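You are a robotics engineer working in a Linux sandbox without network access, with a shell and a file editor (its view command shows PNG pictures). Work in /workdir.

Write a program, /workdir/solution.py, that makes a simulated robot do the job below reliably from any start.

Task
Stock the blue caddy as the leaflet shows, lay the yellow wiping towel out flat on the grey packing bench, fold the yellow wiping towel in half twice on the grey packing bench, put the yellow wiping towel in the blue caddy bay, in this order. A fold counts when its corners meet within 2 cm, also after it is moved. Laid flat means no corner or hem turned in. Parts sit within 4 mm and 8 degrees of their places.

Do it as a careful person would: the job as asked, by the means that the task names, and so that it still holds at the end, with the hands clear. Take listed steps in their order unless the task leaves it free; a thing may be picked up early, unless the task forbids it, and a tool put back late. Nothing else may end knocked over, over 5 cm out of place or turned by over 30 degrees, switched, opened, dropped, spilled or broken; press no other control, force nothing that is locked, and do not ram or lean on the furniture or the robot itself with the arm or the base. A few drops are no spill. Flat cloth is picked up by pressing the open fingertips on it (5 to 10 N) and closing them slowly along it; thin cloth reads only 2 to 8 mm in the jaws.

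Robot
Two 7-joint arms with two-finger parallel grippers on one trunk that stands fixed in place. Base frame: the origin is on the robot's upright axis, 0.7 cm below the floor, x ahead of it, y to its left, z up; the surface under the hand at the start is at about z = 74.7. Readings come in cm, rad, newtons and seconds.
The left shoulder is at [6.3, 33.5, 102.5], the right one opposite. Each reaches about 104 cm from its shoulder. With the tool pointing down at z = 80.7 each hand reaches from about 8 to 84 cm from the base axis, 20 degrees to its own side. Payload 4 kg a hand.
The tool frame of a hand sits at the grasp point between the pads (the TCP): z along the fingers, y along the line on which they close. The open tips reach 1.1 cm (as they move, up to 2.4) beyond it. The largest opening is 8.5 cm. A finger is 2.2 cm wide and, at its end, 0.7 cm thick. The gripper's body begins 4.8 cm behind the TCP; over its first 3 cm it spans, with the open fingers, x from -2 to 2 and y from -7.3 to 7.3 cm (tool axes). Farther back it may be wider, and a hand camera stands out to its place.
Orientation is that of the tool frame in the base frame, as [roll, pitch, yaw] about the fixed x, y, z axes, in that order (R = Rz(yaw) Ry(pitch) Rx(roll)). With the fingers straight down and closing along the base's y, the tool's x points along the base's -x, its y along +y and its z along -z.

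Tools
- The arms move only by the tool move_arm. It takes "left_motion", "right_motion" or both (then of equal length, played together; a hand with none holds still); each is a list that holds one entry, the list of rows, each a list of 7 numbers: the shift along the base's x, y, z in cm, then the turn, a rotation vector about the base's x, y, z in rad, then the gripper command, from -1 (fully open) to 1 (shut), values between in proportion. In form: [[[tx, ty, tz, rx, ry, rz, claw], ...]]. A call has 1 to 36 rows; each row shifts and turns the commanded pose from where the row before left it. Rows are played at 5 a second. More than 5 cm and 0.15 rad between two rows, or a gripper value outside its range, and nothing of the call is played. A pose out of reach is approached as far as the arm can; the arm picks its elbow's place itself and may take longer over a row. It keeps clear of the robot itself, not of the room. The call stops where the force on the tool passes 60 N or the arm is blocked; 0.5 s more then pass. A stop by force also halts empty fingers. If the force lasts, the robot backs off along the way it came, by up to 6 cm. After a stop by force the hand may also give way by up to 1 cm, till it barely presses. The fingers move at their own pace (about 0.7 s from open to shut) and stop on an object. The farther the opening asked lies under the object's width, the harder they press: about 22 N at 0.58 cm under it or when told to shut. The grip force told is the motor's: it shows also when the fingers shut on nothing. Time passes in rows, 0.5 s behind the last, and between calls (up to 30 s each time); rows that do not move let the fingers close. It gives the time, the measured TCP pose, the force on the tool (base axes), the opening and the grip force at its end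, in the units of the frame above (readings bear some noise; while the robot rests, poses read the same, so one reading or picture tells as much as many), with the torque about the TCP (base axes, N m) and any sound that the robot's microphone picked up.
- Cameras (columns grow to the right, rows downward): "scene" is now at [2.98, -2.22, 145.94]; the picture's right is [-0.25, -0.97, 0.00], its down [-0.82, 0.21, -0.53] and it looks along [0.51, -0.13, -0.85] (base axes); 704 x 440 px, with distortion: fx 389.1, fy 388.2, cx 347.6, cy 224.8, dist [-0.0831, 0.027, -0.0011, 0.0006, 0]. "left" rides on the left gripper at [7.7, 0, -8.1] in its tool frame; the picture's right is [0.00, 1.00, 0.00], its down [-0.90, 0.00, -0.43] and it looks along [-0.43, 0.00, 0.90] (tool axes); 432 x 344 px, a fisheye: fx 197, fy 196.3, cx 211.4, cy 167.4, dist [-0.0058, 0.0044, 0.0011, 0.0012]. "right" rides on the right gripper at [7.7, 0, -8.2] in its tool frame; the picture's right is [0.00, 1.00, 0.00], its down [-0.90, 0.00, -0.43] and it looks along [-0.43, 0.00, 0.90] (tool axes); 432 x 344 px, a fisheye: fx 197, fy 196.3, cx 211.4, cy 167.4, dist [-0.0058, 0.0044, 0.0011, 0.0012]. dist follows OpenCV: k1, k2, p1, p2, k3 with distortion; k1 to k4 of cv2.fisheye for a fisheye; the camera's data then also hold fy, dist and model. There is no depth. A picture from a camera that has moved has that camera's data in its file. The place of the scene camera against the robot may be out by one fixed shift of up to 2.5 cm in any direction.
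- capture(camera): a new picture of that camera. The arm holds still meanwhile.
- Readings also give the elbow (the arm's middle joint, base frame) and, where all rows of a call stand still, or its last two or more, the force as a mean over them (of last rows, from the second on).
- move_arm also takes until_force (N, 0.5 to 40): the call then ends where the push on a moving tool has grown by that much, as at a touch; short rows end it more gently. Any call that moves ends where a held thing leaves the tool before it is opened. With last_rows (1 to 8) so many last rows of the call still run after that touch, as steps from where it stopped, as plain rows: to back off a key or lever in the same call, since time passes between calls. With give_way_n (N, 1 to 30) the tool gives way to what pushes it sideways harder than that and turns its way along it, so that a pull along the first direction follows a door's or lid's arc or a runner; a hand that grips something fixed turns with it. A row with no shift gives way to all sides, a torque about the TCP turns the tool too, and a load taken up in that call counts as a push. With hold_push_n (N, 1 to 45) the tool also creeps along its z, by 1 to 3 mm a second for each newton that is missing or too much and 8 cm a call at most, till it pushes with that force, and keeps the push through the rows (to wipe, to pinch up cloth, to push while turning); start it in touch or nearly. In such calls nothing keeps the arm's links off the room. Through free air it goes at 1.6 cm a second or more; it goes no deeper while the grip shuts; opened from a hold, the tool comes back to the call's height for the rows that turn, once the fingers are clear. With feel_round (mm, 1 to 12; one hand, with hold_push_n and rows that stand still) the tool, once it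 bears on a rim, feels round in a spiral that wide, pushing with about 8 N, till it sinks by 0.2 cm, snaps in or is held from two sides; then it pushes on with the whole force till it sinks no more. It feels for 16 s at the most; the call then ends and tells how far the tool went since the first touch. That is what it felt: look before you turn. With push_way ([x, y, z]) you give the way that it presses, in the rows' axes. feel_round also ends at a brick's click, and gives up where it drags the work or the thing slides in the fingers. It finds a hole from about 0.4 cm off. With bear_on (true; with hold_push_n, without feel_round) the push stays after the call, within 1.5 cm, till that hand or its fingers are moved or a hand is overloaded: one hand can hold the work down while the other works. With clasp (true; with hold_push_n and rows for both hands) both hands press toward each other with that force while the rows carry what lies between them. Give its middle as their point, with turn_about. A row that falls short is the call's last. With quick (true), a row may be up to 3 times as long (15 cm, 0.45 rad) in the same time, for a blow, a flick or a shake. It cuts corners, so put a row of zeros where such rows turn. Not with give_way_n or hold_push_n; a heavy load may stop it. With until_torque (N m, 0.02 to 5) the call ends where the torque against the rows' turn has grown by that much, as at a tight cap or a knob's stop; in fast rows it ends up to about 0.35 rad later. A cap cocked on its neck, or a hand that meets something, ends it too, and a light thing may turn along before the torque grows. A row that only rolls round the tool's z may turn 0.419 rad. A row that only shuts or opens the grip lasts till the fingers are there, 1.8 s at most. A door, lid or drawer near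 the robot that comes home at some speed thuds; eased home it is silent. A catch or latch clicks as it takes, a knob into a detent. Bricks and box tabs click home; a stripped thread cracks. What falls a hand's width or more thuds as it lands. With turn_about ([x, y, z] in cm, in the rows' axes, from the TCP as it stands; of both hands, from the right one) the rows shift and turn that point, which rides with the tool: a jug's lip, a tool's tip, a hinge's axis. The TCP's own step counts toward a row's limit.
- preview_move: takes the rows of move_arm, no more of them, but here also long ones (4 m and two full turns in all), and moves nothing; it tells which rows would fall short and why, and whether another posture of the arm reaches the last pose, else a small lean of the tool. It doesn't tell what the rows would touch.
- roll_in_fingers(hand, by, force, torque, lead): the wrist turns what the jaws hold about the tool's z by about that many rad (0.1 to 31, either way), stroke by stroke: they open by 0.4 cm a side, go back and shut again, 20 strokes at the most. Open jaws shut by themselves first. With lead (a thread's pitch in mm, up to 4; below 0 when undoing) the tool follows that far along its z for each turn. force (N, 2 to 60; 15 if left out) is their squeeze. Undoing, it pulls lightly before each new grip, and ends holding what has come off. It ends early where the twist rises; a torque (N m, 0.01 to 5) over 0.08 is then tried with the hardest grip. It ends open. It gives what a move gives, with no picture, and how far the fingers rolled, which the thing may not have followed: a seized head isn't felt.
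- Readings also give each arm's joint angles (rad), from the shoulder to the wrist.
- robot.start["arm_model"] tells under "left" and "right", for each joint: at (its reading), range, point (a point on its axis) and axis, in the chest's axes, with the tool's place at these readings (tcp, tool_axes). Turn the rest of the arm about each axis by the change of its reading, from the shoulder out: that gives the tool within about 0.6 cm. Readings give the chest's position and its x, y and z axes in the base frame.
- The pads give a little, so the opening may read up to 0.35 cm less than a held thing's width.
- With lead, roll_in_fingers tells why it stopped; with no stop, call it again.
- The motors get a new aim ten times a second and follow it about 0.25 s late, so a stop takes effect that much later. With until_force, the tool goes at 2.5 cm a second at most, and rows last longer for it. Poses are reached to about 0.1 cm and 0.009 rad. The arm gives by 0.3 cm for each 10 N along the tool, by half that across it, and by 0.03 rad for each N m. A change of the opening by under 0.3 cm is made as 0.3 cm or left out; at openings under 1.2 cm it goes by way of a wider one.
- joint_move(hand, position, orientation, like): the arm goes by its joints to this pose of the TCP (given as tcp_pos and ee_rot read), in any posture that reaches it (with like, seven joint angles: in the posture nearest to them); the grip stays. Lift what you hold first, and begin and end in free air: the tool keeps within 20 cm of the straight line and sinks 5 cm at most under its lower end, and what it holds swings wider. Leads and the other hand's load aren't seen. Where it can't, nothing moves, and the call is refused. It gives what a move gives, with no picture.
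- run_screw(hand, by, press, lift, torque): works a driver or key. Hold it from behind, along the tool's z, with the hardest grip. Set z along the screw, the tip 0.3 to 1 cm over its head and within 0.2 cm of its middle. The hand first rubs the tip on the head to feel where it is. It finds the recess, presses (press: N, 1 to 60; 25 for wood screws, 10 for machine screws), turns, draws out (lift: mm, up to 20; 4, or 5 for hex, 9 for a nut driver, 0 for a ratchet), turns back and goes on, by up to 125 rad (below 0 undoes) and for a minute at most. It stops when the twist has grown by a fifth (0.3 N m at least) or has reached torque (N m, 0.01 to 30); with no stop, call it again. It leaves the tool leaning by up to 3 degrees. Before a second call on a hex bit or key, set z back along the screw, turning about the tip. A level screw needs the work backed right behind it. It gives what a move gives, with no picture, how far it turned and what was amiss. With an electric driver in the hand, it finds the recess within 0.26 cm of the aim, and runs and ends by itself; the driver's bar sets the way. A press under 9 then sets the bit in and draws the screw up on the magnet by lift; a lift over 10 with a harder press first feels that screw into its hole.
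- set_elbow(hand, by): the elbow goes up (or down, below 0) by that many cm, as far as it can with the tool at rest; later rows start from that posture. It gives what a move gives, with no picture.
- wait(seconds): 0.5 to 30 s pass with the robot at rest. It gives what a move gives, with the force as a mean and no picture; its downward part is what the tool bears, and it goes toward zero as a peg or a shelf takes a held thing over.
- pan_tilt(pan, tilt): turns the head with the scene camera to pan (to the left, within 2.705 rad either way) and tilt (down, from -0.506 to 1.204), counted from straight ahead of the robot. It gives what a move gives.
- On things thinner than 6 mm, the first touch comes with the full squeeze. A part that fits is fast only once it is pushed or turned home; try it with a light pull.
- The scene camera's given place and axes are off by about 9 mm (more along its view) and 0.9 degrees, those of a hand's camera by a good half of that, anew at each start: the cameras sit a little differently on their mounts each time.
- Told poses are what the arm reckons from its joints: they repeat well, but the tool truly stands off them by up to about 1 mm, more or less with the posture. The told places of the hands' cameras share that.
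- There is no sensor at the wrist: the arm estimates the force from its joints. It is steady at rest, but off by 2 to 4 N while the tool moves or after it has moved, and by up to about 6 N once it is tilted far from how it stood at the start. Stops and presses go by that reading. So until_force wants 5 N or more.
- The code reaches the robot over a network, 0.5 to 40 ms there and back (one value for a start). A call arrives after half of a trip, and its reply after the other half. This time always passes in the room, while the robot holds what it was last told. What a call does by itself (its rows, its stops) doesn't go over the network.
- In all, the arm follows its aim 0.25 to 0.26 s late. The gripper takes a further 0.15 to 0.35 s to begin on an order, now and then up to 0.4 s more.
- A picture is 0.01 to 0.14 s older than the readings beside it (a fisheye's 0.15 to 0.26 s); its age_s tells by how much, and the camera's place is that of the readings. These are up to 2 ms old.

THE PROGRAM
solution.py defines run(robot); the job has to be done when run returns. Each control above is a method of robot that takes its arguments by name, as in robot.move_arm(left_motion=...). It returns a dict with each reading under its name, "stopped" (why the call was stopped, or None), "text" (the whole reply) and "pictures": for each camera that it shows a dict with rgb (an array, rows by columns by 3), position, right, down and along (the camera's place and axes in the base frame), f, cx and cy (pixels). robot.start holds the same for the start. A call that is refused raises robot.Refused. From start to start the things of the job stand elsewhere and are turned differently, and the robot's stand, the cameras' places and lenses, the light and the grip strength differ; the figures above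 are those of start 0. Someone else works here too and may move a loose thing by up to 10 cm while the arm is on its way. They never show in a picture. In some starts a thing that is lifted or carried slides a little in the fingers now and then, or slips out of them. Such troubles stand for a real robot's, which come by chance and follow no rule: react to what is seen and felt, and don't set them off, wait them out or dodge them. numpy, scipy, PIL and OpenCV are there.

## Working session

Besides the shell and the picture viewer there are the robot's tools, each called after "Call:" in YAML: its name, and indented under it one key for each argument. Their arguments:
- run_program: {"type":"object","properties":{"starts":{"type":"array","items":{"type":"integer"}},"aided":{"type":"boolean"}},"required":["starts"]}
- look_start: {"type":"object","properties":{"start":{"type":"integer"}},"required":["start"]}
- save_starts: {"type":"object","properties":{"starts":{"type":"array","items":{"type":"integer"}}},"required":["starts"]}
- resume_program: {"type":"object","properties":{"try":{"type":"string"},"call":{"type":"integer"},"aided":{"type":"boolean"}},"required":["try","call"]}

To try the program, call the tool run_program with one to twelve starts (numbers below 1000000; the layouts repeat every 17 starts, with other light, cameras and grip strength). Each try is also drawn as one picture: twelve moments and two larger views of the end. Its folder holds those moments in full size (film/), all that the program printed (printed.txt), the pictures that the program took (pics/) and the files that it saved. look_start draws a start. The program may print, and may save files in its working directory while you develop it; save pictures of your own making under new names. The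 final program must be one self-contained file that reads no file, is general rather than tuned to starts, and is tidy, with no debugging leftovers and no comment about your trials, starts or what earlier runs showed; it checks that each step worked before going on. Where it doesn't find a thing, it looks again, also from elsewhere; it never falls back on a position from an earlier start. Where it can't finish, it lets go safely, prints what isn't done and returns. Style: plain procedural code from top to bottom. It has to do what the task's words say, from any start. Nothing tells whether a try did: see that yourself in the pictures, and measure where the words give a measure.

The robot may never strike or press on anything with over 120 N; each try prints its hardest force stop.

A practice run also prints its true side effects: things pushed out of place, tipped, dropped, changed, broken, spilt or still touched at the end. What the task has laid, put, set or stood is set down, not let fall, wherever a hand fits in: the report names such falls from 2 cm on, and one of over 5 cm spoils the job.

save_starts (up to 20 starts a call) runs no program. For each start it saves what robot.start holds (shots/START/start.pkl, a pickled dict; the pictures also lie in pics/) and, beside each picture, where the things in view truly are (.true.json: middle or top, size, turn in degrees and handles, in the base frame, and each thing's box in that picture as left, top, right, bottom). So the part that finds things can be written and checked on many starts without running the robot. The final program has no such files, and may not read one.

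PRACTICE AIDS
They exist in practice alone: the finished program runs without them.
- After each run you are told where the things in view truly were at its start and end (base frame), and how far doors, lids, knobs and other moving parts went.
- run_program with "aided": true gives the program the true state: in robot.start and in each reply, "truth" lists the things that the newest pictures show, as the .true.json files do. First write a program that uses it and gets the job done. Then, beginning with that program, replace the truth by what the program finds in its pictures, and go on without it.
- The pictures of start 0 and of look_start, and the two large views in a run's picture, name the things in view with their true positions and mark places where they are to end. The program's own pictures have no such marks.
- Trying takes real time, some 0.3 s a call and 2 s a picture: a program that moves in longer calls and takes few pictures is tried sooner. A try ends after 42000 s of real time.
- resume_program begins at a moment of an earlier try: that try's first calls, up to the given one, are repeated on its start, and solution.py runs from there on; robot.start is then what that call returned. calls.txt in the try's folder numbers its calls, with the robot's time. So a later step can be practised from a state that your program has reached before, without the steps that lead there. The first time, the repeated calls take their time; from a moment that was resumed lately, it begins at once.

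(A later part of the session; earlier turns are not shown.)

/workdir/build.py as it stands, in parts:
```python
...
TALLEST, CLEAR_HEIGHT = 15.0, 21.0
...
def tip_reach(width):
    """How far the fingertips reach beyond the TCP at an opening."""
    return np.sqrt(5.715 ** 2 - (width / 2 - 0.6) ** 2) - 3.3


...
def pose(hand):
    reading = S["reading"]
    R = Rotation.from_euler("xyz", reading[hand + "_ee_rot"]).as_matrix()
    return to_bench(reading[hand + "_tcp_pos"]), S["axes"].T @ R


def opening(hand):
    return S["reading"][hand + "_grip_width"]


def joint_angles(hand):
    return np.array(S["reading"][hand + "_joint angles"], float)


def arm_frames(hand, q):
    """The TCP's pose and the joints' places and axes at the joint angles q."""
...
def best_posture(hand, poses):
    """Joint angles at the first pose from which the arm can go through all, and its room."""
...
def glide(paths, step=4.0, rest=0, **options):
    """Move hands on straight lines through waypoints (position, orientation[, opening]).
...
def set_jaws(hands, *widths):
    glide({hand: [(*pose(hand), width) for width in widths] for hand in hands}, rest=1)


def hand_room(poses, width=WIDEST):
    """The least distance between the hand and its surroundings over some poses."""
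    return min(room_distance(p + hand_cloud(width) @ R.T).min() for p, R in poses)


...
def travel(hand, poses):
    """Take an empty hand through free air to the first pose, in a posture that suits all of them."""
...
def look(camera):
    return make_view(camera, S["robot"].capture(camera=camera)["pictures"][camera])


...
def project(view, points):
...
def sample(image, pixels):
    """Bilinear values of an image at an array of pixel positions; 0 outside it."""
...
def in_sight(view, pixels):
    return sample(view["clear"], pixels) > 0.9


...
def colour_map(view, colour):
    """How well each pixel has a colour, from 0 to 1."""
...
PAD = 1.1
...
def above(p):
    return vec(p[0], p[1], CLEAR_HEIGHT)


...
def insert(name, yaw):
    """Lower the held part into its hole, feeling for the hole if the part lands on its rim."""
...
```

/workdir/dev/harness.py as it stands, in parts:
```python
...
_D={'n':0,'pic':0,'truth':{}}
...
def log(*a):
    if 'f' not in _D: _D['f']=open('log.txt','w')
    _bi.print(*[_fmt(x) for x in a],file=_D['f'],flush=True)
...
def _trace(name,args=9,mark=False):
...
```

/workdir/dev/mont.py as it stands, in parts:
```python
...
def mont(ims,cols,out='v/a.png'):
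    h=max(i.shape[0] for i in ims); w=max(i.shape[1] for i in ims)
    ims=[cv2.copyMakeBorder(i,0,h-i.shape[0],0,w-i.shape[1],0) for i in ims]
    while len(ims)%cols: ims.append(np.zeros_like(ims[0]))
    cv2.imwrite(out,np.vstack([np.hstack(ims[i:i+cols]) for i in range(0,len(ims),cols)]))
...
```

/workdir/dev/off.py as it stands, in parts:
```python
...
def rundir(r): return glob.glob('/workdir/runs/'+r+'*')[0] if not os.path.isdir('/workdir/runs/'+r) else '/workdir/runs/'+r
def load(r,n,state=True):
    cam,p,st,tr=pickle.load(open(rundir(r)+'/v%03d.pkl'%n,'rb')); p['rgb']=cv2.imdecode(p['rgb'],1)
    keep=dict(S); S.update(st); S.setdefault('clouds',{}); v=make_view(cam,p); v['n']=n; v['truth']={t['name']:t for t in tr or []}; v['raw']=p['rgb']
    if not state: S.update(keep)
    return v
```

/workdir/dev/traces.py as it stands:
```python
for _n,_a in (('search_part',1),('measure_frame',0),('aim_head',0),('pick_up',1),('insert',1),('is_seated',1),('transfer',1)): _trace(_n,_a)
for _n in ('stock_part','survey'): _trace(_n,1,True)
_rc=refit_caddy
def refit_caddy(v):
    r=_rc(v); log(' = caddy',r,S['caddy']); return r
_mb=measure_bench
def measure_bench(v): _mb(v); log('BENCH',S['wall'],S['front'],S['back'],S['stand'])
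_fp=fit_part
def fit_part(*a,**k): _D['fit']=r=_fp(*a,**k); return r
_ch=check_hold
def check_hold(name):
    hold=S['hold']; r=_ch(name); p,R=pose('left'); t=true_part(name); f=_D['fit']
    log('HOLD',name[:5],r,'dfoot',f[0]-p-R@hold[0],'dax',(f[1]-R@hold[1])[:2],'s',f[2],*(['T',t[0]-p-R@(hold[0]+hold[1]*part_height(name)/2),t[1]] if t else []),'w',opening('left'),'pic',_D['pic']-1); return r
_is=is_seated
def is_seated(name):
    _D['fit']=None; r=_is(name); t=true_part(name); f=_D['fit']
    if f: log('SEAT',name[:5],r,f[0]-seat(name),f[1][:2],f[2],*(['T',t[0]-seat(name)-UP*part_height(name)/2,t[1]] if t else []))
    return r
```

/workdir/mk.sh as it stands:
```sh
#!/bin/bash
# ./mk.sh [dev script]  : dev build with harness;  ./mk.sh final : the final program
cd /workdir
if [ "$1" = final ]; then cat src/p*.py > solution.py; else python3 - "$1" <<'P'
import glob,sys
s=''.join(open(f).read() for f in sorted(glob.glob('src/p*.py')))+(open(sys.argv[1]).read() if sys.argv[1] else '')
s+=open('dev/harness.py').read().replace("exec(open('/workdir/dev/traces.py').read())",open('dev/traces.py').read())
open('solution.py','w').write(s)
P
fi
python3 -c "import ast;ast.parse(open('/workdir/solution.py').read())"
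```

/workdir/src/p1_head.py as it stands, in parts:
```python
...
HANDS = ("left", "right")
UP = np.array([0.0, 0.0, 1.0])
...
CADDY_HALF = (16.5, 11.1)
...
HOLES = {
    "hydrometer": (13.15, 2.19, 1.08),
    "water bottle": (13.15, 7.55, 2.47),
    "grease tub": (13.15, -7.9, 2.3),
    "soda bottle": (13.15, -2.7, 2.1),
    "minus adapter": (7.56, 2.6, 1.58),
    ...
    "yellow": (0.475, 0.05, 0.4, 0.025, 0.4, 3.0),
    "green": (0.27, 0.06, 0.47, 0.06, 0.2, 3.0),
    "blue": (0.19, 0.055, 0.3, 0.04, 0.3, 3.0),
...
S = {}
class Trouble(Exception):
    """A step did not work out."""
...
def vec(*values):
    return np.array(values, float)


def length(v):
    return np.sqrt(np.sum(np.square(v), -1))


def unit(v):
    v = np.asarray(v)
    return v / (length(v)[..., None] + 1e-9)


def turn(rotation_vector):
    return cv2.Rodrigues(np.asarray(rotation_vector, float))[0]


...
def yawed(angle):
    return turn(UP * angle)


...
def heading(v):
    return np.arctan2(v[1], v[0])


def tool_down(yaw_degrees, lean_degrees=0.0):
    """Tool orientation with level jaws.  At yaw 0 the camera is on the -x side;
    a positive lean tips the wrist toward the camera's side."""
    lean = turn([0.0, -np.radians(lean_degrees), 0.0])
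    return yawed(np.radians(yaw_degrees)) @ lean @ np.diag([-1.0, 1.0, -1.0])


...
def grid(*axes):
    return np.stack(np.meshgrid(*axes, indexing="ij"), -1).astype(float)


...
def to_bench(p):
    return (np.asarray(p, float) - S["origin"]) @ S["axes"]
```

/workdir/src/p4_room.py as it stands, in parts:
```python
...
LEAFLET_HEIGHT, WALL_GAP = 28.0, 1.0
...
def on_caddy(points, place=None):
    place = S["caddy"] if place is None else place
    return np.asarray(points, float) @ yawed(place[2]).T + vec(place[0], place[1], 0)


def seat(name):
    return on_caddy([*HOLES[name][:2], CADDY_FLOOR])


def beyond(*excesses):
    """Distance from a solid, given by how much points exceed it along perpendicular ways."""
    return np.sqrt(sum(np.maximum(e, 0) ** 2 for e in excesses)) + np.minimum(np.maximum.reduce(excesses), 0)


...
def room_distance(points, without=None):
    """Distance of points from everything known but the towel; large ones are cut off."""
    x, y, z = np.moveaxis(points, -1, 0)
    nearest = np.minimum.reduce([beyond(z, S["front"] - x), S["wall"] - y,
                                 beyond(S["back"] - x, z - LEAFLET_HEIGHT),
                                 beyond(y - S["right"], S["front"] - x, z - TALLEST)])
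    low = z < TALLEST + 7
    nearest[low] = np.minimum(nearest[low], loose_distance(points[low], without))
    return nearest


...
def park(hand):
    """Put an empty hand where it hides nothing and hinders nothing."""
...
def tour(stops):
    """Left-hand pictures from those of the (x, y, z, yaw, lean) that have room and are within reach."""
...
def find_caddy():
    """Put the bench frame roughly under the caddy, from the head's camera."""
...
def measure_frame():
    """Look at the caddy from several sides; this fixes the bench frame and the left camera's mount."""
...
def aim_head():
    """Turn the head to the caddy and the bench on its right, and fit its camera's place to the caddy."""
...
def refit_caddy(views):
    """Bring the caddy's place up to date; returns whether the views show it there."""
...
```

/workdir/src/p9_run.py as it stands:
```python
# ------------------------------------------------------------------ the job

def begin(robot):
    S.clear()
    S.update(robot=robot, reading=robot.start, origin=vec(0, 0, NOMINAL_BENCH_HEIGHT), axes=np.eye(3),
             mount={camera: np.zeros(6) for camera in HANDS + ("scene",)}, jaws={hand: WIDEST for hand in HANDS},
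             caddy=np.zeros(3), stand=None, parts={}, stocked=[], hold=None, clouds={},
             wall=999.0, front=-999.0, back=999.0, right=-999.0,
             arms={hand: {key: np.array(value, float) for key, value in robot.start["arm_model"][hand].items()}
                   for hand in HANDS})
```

View /workdir/v/b.png

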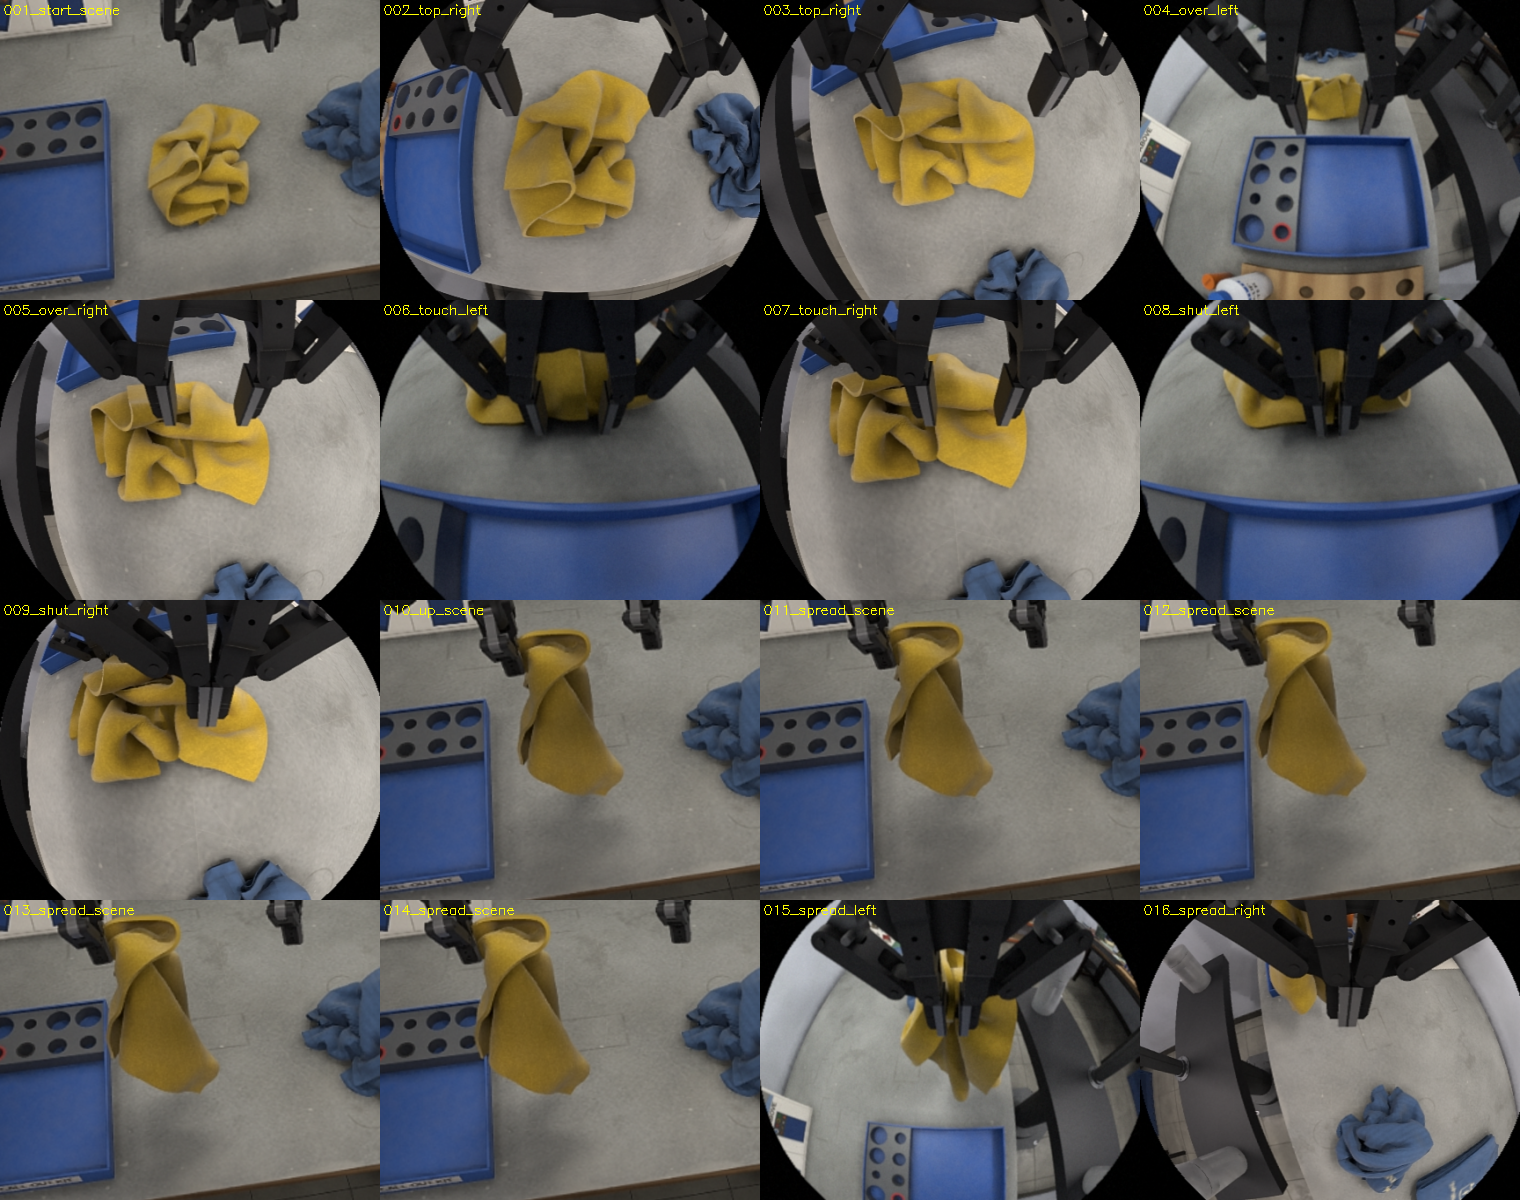

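View /workdir/v/a.png

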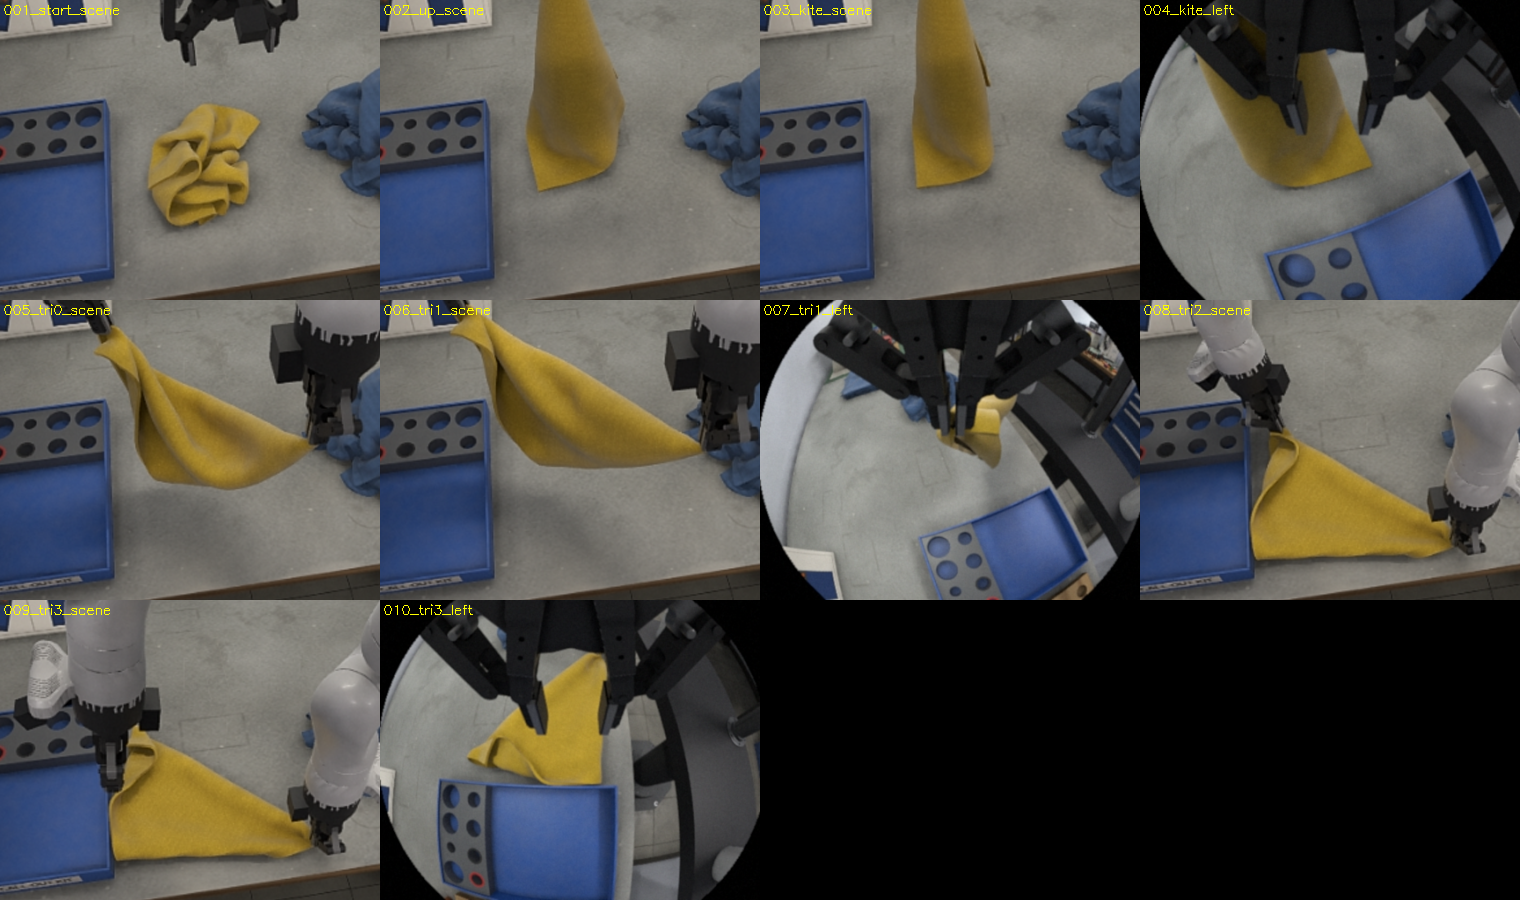

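```bash
cd /workdir && python3 - <<'E'
s=open('src/p4_room.py').read()
s=s.replace('''    nearest = np.minimum.reduce([beyond(z, S["front"] - x), S["wall"] - y,
                                 beyond(S["back"] - x, z - LEAFLET_HEIGHT),
                                 beyond(y - S["right"], S["front"] - x, z - TALLEST)])
''','''    nearest = np.minimum.reduce([beyond(z, S["front"] - x), S["wall"] - y, beyond(S["back"] - x, z - LEAFLET_HEIGHT)]
                                + [length(points - middle) - radius for middle, radius in S["heaps"]])
''')
open('src/p4_room.py','w').write(s)
s=open('src/p9_run.py').read()
s=s.replace("right=-999.0","heaps=[], pinched={}")
open('src/p9_run.py','w').write(s)
s=open('src/p1_head.py').read()
s=s.replace('''    "green":''','''    "towel": (0.52, 0.085, 0.385, 0.035, 0.12, 3.0),
    "green":''')
open('src/p1_head.py','w').write(s)
E
cat > src/p7_towel.py <<'E'
# --------------------------------------------------------- seeing the towel

TOWEL, CELL = 30.0, 0.2


def flat_way(degrees):
    return yawed(np.radians(degrees))[:, 0]


def outlines(views, colour, height=0.3):
    """Outlines (anticlockwise, points CELL apart, largest first) of what has a colour in every view that sees it."""
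    corner = vec(S["front"] - 10, -85, height)
    ground = corner + grid(np.arange(0, 80, CELL), np.arange(0, 110, CELL), [0])[:, :, 0]
    agreed, seen_at_all = np.ones(ground.shape[:2], np.float32), False
    for view in views:
        pixels = project(view, ground.astype(np.float32))
        seen = in_sight(view, pixels)
        agreed = np.where(seen, np.minimum(agreed, sample(colour_map(view, colour), pixels)), agreed)
        seen_at_all = seen_at_all | seen
    mask = (cv2.GaussianBlur(agreed * seen_at_all, (0, 0), 0.8) > 0.5).astype(np.uint8)
    found = []
    for contour in sorted(cv2.findContours(mask, cv2.RETR_EXTERNAL, cv2.CHAIN_APPROX_NONE)[0], key=cv2.contourArea):
        if cv2.contourArea(contour) * CELL ** 2 > 60:
            cells = cv2.approxPolyDP(contour, 0.7, True)[:, 0, ::-1]
            points = corner + CELL * np.c_[cells, np.zeros(len(cells))][[*range(len(cells)), 0]]
            along = np.r_[0, np.cumsum(length(np.diff(points, axis=0)))]
            found.insert(0, np.transpose([np.interp(np.arange(0, along[-1], CELL), along, c) for c in points.T]))
    return found


def area(outline):
    return cv2.contourArea(outline[:, :2].astype(np.float32))


def corner_angles(outline, span):
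    """At each point of an outline, the inner angle in degrees between the points span before and after."""
    ahead, behind = (np.roll(outline, -k * round(span / CELL), 0) - outline for k in (1, -1))
    return np.degrees(heading(behind.T) - heading(ahead.T)) % 360


def corners_of(outline):
    """The outline's tips as (how unlike a flat corner, place, way inward), the best first."""
    angles = np.array([corner_angles(outline, span) for span in (1.4, 2.6, 4.0)])
    mean, reach = angles.mean(0), round(3 / CELL)
    tips = (mean < 140) & (mean <= np.min([np.roll(mean, k) for k in range(-reach, reach + 1)], 0))
    inward = unit(unit(np.roll(outline, reach, 0) - outline) + unit(np.roll(outline, -reach, 0) - outline))
    unlike = np.abs(angles - [[100], [95], [93]]).mean(0)
    return sorted([(unlike[k], outline[k] * [1, 1, 0], inward[k]) for k in np.flatnonzero(tips)], key=lambda c: c[0])


def see_towel(middle=None):
    """The towel's outline, seen by the head and by the left hand from above."""
    middle = S["site"] if middle is None else middle
    for offset in ((0, 0), (0, 18), (15, 0)):
        views = tour([(middle[0] + offset[0] - 5, middle[1] + offset[1] + 5, 21, 135, -15)]) + [look("scene")]
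        found = outlines(views, "towel")
        if found:
            return found[0]
    raise Trouble("the towel is not to be seen")


def choose_site():
    """Find room for the open towel on the bench, right of the caddy and clear of other laundry."""
    views = tour([(-5, -25, 24, 135, -10)]) + [look("scene")]
    refit_caddy(views)
    caddy = on_caddy(grid(np.linspace(-1, 1, 12) * CADDY_HALF[0], [-CADDY_HALF[1]], [0]).reshape(-1, 3))
    heaps = [heap for heap in outlines(views, "blue") if heap[:, 1].mean() < caddy[:, 1].min()]
    circles = [cv2.minEnclosingCircle(heap[:, :2].astype(np.float32)) for heap in heaps]
    S["heaps"] = [(vec(*middle, 0), radius - 1.5) for middle, radius in circles]
    others, options = np.vstack(heaps + [np.zeros((0, 3))]), []
    for x in S["front"] + TOWEL / 2 + np.arange(2.5, 12):
        left = caddy[np.abs(caddy[:, 0] - x) < TOWEL / 2 + 2, 1].min()
        right = others[np.abs(others[:, 0] - x) < TOWEL / 2, 1].max(initial=left - TOWEL - 6)
        options.append((min(left - right, TOWEL + 1) - 0.1 * x, x, min((left + right) / 2, left - TOWEL / 2 - 1.5)))
    S["site"] = vec(*max(options)[1:], 0)


# ------------------------------------------------------- handling the towel

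PINCH_WIDTH, WRIST_LENGTH, WRIST_REACH = 3.4, 31.0, 68.5


def tip_pose(hand, point, R):
    """The tool pose with the shut fingertips' lowest edge at a point, tipped toward the shoulder if it is too far."""
    shoulder = arm_frames(hand, joint_angles(hand))[2][1]
    for angle in np.arange(0, 1.3, 0.04):
        tilted = turn(unit(np.cross(UP, shoulder - point)) * angle) @ R
        p = point - tip_reach(0.0) * tilted[:, 2] + PAD * np.clip(5 * tilted[2, 0], -1, 1) * tilted[:, 0]
        if length(p - WRIST_LENGTH * tilted[:, 2] - shoulder) < WRIST_REACH:
            break
    return p, tilted


def track_poses(hand, grip, track):
    """Tool poses along a track of (point, heading of the cloth in degrees); grip is the orientation at heading 0."""
    return [tip_pose(hand, point, yawed(np.radians(degrees)) @ grip) for point, degrees in track]


def plan_pinch(hand, track, ridge=0.0):
    """An orientation in which a hand can pinch at a track's first point and follow the track, or None.

    The pinched ridge is to run at about ridge degrees to the cloth's heading.
    """
    point, degrees = track[0]
    options = itertools.product((0, 15, -15, 30, -30, 45, -45, 70, -70, 90), (180, 0), range(-48, 49, 8))
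    for _, skew, flip, lean in sorted((abs(s) + 1.5 * abs(n) - f / 90, s, f, n) for s, f, n in options):
        grip = tool_down(ridge + skew + flip, lean)
        poses = track_poses(hand, grip, [(point + 14 * UP, degrees)] + track)
        lifted = [(p + 1.5 * UP, R) for p, R in poses]
        if (abs(poses[1][1][2, 1]) < 0.01 and hand_room(lifted, PINCH_WIDTH) > 0.9
                and hand_room(lifted, PINCH_WIDTH) > 0.9 and best_posture(hand, poses)[1] > 0.5):
            return grip
    return None


def pinch(tracks, ridge=0.0, width=PINCH_WIDTH, thickest=0.65):
    """Pinch up the towel at the first point of each hand's track."""
    grips = {hand: plan_pinch(hand, track, ridge) for hand, track in tracks.items()}
    if any(grip is None for grip in grips.values()):
        raise Trouble("the towel cannot be reached there")
    for hand, track in tracks.items():
        point, degrees = track[0]
        set_jaws([hand], width)
        travel(hand, track_poses(hand, grips[hand], [(point + 14 * UP, degrees)] + track))
    for hand, track in tracks.items():
        p, R = track_poses(hand, grips[hand], track[:1])[0]
        for force in (6, 8):
            glide({hand: [(p + 2.0 * UP, R, width)]}, step=3.0, rest=1)
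            glide({hand: [(p - 1.0 * UP, R)]}, step=0.25, until_force=force)
            set_jaws([hand], 0.75 * width, 0.5 * width, 0.25 * width, 0.0)
            if opening(hand) > 0.1:
                break
        S["pinched"][hand] = grips[hand]
        if not 0.1 < opening(hand) < thickest:
            raise Trouble(f"the {hand} hand pinched {opening(hand):.2f} cm of towel")


def carry(tracks, step=2.0, rest=0):
    """Move the pinched places of the towel along tracks."""
    glide({hand: track_poses(hand, S["pinched"][hand], track) for hand, track in tracks.items()}, step, rest)
    if any(opening(hand) < 0.08 for hand in tracks):
        raise Trouble("the towel slipped out of the fingers")


def release(hands, width=PINCH_WIDTH):
    set_jaws(hands, width / 2, width)
    glide({hand: [(pose(hand)[0] + 3 * UP, pose(hand)[1])] for hand in hands}, step=1.0)
    glide({hand: [tip_pose(hand, pose(hand)[0] * [1, 1, 0] + 17 * UP, pose(hand)[1])] for hand in hands})
    for hand in hands:
        S["pinched"].pop(hand, None)


def laying(end, degrees, drop, cloth_heading, end_height=0.7):
    """A track that lays down cloth which hangs by drop, so that it stretches from end toward degrees."""
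    return [(end + share * drop * flat_way(degrees) + max(height * drop, end_height) * UP, cloth_heading)
            for share, height in ((1.1, 1.1), (1.05, 0.95), (0.7, 0.55), (0.3, 0.22), (0.0, 0.0))]


# ------------------------------------------------------ laying the towel out

INSET = 2.2


def square_tracks(side):
    """Tracks on which the hands lay the towel out by two corners, which end near (side -1) or far (side 1)."""
    half, tracks = TOWEL / 2 - INSET / np.sqrt(2), {}
    for hand, across in zip(HANDS, (1, -1)):
        corner = vec(side * half, across * (half - 0.3), 0)
        tracks[hand] = laying(S["site"] + corner, 90 + 90 * side, TOWEL, np.degrees(heading(-corner)))
    return tracks


def corner_start(corner, height):
    """The beginning of a track that lifts a corner."""
    _, place, inward = corner
    return [(place + INSET * inward + z * UP, np.degrees(heading(inward))) for z in (0, height)]


def unfurl(corner):
    """From one corner of a heap, get two neighbouring corners into the hands and lay the towel out.

    Hung from a corner, the towel shows the opposite one.  Held by the first corner
    and a point beside the opposite one, it lies in two unequal halves, and a
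    neighbour of the first corner sticks out alone.
    """
    site, square = S["site"], square_tracks(-1)
    anchor = site + vec(-12, -14, 0)
    trail = corner_start(corner, 12) + [(site + vec(8, 0, 30), 70), (site + vec(14, 4, 44), 30),
                                        (site + vec(12, 3, 38), 30), (site + vec(-14, -10, 8), 30)]
    halves = {"right": [(anchor + vec(0, 8, 22), 20)] + laying(anchor, 100, 22, 12, 2.0),
              "left": laying(anchor + 32.5 * flat_way(10), 100, 22, 10, 2.0)}
    pinch({"right": trail + halves["right"] + square["right"]})
    carry({"right": trail[1:4]}, step=3.0, rest=3)
    carry({"right": trail[4:]})

    outline = see_towel(site + vec(10, 8, 0))
    tail = np.argmax((outline - anchor) @ flat_way(30))
    before, hem, after = (outline[(tail - round(k / CELL)) % len(outline)] * [1, 1, 0] for k in (10, 8, 6))
    point = hem + 1.2 * np.cross(UP, unit(after - before))
    start = [(point, 30), (halves["right"][0][0] + 29 * flat_way(15), 20)]
    pinch({"left": start + halves["left"]}, np.degrees(heading(after - before)) + 60)
    carry({"left": start[1:] + halves["left"][:1], "right": halves["right"][:2]}, rest=3)
    carry({"left": halves["left"][1:], "right": halves["right"][2:]})
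    release(["left"])

    tips = [tip for tip in corners_of(see_towel(site + vec(4, 6, 0))) if abs(length(tip[1] - anchor) - TOWEL + 2) < 4]
    if not tips:
        raise Trouble("no second corner shows")
    start = corner_start(max(tips, key=lambda tip: heading(tip[1] - anchor)), 20)
    pinch({"left": start + square["left"]})
    carry({"left": start[1:] + square["left"][:1], "right": [(anchor + 20 * UP, 30)] + square["right"][:1]}, rest=4)
    carry({hand: square[hand][1:] for hand in HANDS})
    release(HANDS)


E
cat > dev/d3.py <<'E'
def prep(robot):
    begin(robot); find_caddy(); park("right"); measure_frame(); park("left"); aim_head()
    S.update(wall=32.6,front=-20.4,back=39.2,stand=vec(-.5,21.2,0),stocked=list(HOLES),parts={n:(seat(n),UP) for n in HOLES})
    choose_site(); log('SITE',S['site'],S['heaps'])
def dev_run(robot):
    prep(robot); c=corners_of(see_towel()); log(c[:4]); unfurl(c[0]); park('right'); o=see_towel(); log(area(o),corners_of(o)); mark()
E
cat >> dev/traces.py <<'E'
def mark(): pass
def tw(tag=''):
    t={t['name']:t for t in _D.get('last_truth') or []}.get('yellow wiping towel')
    if t: log('TW',tag,'pic',_D['pic'],' '.join('(%.1f %.1f %.1f)'%tuple(to_bench(q)) for q in t['own_corners']),'open',t['lies_open'],'top',t['top_z']-S['origin'][2])
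_carry=carry
def carry(*a,**k):
    _carry(*a,**k)
    if _D.get('film',True): look('scene'); tw('carry')
_st=see_towel
def see_towel(*a): r=_st(*a); tw('see'); return r
for _n in ('mark','unfurl','lay_out','fold','stow'): _trace(_n,0,True)
_trace('plan_pinch',1)
E
cat > dev/tv.py <<'E'
# python3 dev/tv.py RUN cols first last [scale] : scene pictures cropped round the towel
exec(open('/workdir/dev/off.py').read())
r=sys.argv[1]; ims=[]; sc=float(sys.argv[5]) if sys.argv[5:] else 1
for n in range(int(sys.argv[3]),int(sys.argv[4])+1):
    if not os.path.exists(rundir(r)+'/v%03d.pkl'%n): break
    v=load(r,n)
    if v['camera']!='scene': continue
    u,w=project(v,vec(0,-23,9)); k=sc*1.0*389/v['f']
    im=cv2.warpAffine(v['raw'][:,:,::-1],np.array([[k,0,160*sc-k*u],[0,k,125*sc-k*w]]),(int(320*sc),int(250*sc)),flags=cv2.INTER_CUBIC)
    cv2.putText(im,str(n),(3,14),0,.45,(0,255,255),1); ims.append(im)
mont(ims,int(sys.argv[2]))
E
./mk.sh dev/d3.py
```

```text
(no output)
```

Call:
run_program:
  starts: [16,10]
  aided: true

```text
start 16: the program ran to its end; ended at 81 s after 40 calls; force stops 0; side effects: wiping towel is still touched; picture: runs/012_start16/film.png
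truly, at the start (base frame, cm): soda wash bottle middle [81.4, 35.7, 79.7], turned -110.0 degrees; top-up water bottle middle [61.7, 39.7, 81.2], turned -89.0 degrees; terminal grease tub middle [53.6, 47.2, 77.2], turned -89.0 degrees; bulb hydrometer middle [53.7, 39.6, 81.7], turned -89.0 degrees; spare fuse tube middle [31.7, 38.8, 77.3], turned 103.0 degrees; plus post adapter middle [45.7, 39.5, 76.9], turned -89.0 degrees; minus post adapter middle [35.4, 51.6, 76.4], turned 9.0 degrees; terminal brush middle [62.2, 46.8, 78.8], turned 139.0 degrees; yellow wiping towel middle [51.3, -4.2, 75.9], its own corners [[49.7, -8.0, 74.3], [41.2, -3.1, 74.3], [47.7, 4.4, 76.2], [60.5, -15.9, 74.3]], 30% lying open; grey packing bench top [70.4, -15.1, 74.0], turned -89.0 degrees; blue caddy bay top [45.0, 21.8, 74.5], turned -89.0 degrees; supplies stand middle [49.7, 43.3, 74.9], turned -89.0 degrees; blue call-out caddy middle [50.5, 21.8, 75.8], turned -89.0 degrees; blue work t-shirt middle [52.3, -36.6, 78.1], its own corners (two of the hem, then the upper outer ends) [[56.5, -23.0, 74.1], [54.2, -36.6, 74.1], [44.6, -28.1, 74.2], [60.1, -29.6, 74.1]], the middle of its top edge [51.7, -50.6, 74.9], 13% lying open
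truly, at the end (base frame, cm): soda wash bottle middle [81.4, 35.7, 79.7], turned -110.0 degrees; top-up water bottle middle [61.7, 39.7, 81.2], turned -89.0 degrees; terminal grease tub middle [53.6, 47.2, 77.2], turned -89.0 degrees; bulb hydrometer middle [53.7, 39.6, 81.7], turned -89.0 degrees; spare fuse tube middle [31.7, 38.8, 77.3], turned 103.0 degrees; plus post adapter middle [45.7, 39.5, 76.9], turned -89.0 degrees; minus post adapter middle [35.4, 51.6, 76.4], turned 9.0 degrees; terminal brush middle [62.2, 46.8, 78.8], turned 139.0 degrees; yellow wiping towel middle [52.1, -4.8, 79.5], its own corners [[53.3, -7.2, 74.3], [59.6, 4.5, 74.3], [51.1, -11.0, 74.3], [48.7, -10.5, 92.2]], 29% lying open; grey packing bench top [70.4, -15.1, 74.0], turned -89.0 degrees; blue caddy bay top [45.0, 21.8, 74.5], turned -89.0 degrees; blue call-out caddy middle [50.5, 21.8, 75.8], turned -89.0 degrees; blue work t-shirt middle [52.3, -36.6, 78.1], its own corners (two of the hem, then the upper outer ends) [[56.5, -23.0, 74.1], [54.2, -36.6, 74.1], [44.6, -28.1, 74.2], [60.1, -29.6, 74.1]], the middle of its top edge [51.7, -50.6, 74.9], 13% lying open
CRASH Trouble('a move was stopped: stopped in row 24 (right hand): the arm was blocked (hand on the other

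start 10: the program ran to its end; ended at 64 s after 35 calls; force stops 0; side effects: wiping towel is still touched; picture: runs/012_start10/film.png
truly, at the start (base frame, cm): soda wash bottle middle [44.5, 72.1, 80.5], turned 62.0 degrees; top-up water bottle middle [55.6, 86.9, 81.0], turned 60.0 degrees; terminal grease tub middle [33.6, 74.6, 77.5], turned -59.0 degrees; bulb hydrometer middle [37.5, 68.1, 82.0], turned -59.0 degrees; spare fuse tube middle [26.7, 70.4, 78.1], turned -59.0 degrees; plus post adapter middle [58.2, 72.2, 76.7], turned 17.0 degrees; minus post adapter middle [18.0, 70.3, 76.7], turned 21.0 degrees; terminal brush middle [18.3, 56.6, 78.6], turned -132.0 degrees; yellow wiping towel middle [57.7, 29.2, 76.2], its own corners [[58.3, 25.1, 74.6], [48.5, 25.0, 74.6], [50.3, 34.7, 76.5], [71.6, 23.8, 74.6]], 30% lying open; grey packing bench top [79.8, 29.6, 74.3], turned -59.0 degrees; blue caddy bay top [39.1, 48.3, 74.8], turned -59.0 degrees; blue call-out caddy middle [43.8, 51.1, 76.1], turned -59.0 degrees; supplies stand middle [32.1, 69.2, 75.2], turned -59.0 degrees
truly, at the end (base frame, cm): soda wash bottle middle [44.5, 72.1, 80.5], turned 62.0 degrees; top-up water bottle middle [55.6, 86.9, 81.0], turned 60.0 degrees; terminal grease tub middle [33.6, 74.6, 77.5], turned -59.0 degrees; bulb hydrometer middle [37.5, 68.1, 82.0], turned -59.0 degrees; spare fuse tube middle [26.7, 70.4, 78.1], turned -59.0 degrees; plus post adapter middle [58.2, 72.2, 76.7], turned 17.0 degrees; minus post adapter middle [18.0, 70.3, 76.7], turned 21.0 degrees; terminal brush middle [18.3, 56.6, 78.6], turned -132.0 degrees; yellow wiping towel middle [64.0, 31.1, 87.5], its own corners [[70.6, 31.0, 79.9], [51.0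, 35.6, 74.6], [77.9, 37.2, 83.5], [63.6, 30.6, 108.2]], 19% lying open; grey packing bench top [79.8, 29.6, 74.3], turned -59.0 degrees; blue caddy bay top [39.1, 48.3, 74.8], turned -59.0 degrees; blue call-out caddy middle [43.8, 51.1, 76.1], turned -59.0 degrees; blue work t-shirt middle [75.2, 1.8, 78.4], its own corners (two of the hem, then the upper outer ends) [[71.9, 15.7, 74.5], [76.8, 2.7, 74.4], [64.2, 5.2, 74.6], [78.3, 11.8, 74.4]], the middle of its top edge [81.7, -10.5, 75.2], 13% lying open
CRASH Trouble('a pose was out of reach')
```

```bash
cd /workdir; for s in 16 10; do grep -v "^#\|^ *#" runs/012_start$s/log.txt | cut -c1-260 | tail -n +4; done; python3 dev/tv.py 012_start16 4 14 40
```

```text
SITE [ -2.9 -28.56 0. ] (([ 4.2 -60.8 0. ] 13.53) ([ 23.69 -82.39 0. ] 15.39))
TW see pic 14 (-1.2 -29.8 0.4) (-9.7 -24.7 0.4) (-3.0 -17.3 2.3) (9.4 -37.8 0.4) open 0.30 top 7.01
((17.44 [ 9.26 -37.59 0. ] [0.03 1. 0. ]) (25.99 [ -6.2 -33. 0. ] [0.75 0.66 0. ]) (33.73 [ -8.63 -20.65 0. ] [ 0.74 -0.67 0. ]) (34.09 [ 1.19 -18.2 0. ] [-0.51 -0.86 0. ]))
>> unfurl at call 29
= plan_pinch right -> R(-180,-0,0) [0.2s]
TW carry pic 15 (13.9 -22.8 16.6) (8.2 -18.2 2.3) (14.3 -29.7 17.5) (12.5 -25.7 41.5) open 0.15 top 45.71
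!! NOTE 40 stopped in row 24 (right hand): the arm was blocked (hand on the other arm); the commanded pose is now the measured one
!! TROUBLE in unfurl a move was stopped: stopped in row 24 (right hand): the arm was blocked (hand on the other arm); the commanded pose is now the measured one
!! CRASH =see_towel(); log(area(o),corners_of(o)); mark() ~~~~~~^^^^^^ File "solution.py", line 1598, in f try: r=g(*a,**k) ~^^^^^^^^ File "solution.py", line 1505, in unfurl carry({"right": trail[4:]}) ~~~~~^^^^^^^^^^^^^^^^^^^^^^ File "solution.py", line 1626
SITE [ -2.9 -28.77 0. ] (([ 5.11 -60.68 0. ] 13.96) ([ 23.59 -82.11 0. ] 15.14))
TW see pic 14 (-1.1 -29.8 0.4) (-9.6 -24.8 0.4) (-3.0 -17.4 2.3) (9.5 -37.8 0.4) open 0.30 top 6.96
((13.33 [ 9.8 -37.6 0. ] [-0.14 0.99 0. ]) (29.98 [ -6.38 -32.51 0. ] [0.81 0.59 0. ]) (30.29 [ -9.4 -22. 0. ] [ 0.91 -0.4 0. ]) (32.20 [ 8.4 -20.21 0. ] [-0.86 -0.51 0. ]))
>> unfurl at call 29
= plan_pinch right -> R(-250,-40,0) [2.7s]
!! NOTE 35 right hand out of reach, approached as far as the arm can: row 20 (row 20: the arm would meet the other arm; short by 0.7 cm and 0.052 rad)
!! TROUBLE in unfurl a pose was out of reach
!! CRASH prep(robot); c=corners_of(see_towel()); log(c[:4]); unfurl(c[0]); park('right'); o=see_towel(); log(area(o),corners_of(o)); mark() ~~~~~~^^^^^^ File "solution.py", line 1598, in f try: r=g(*a,**k) ~^^^^^^^^ File "solution.py", line 1504, in unfurl car
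```

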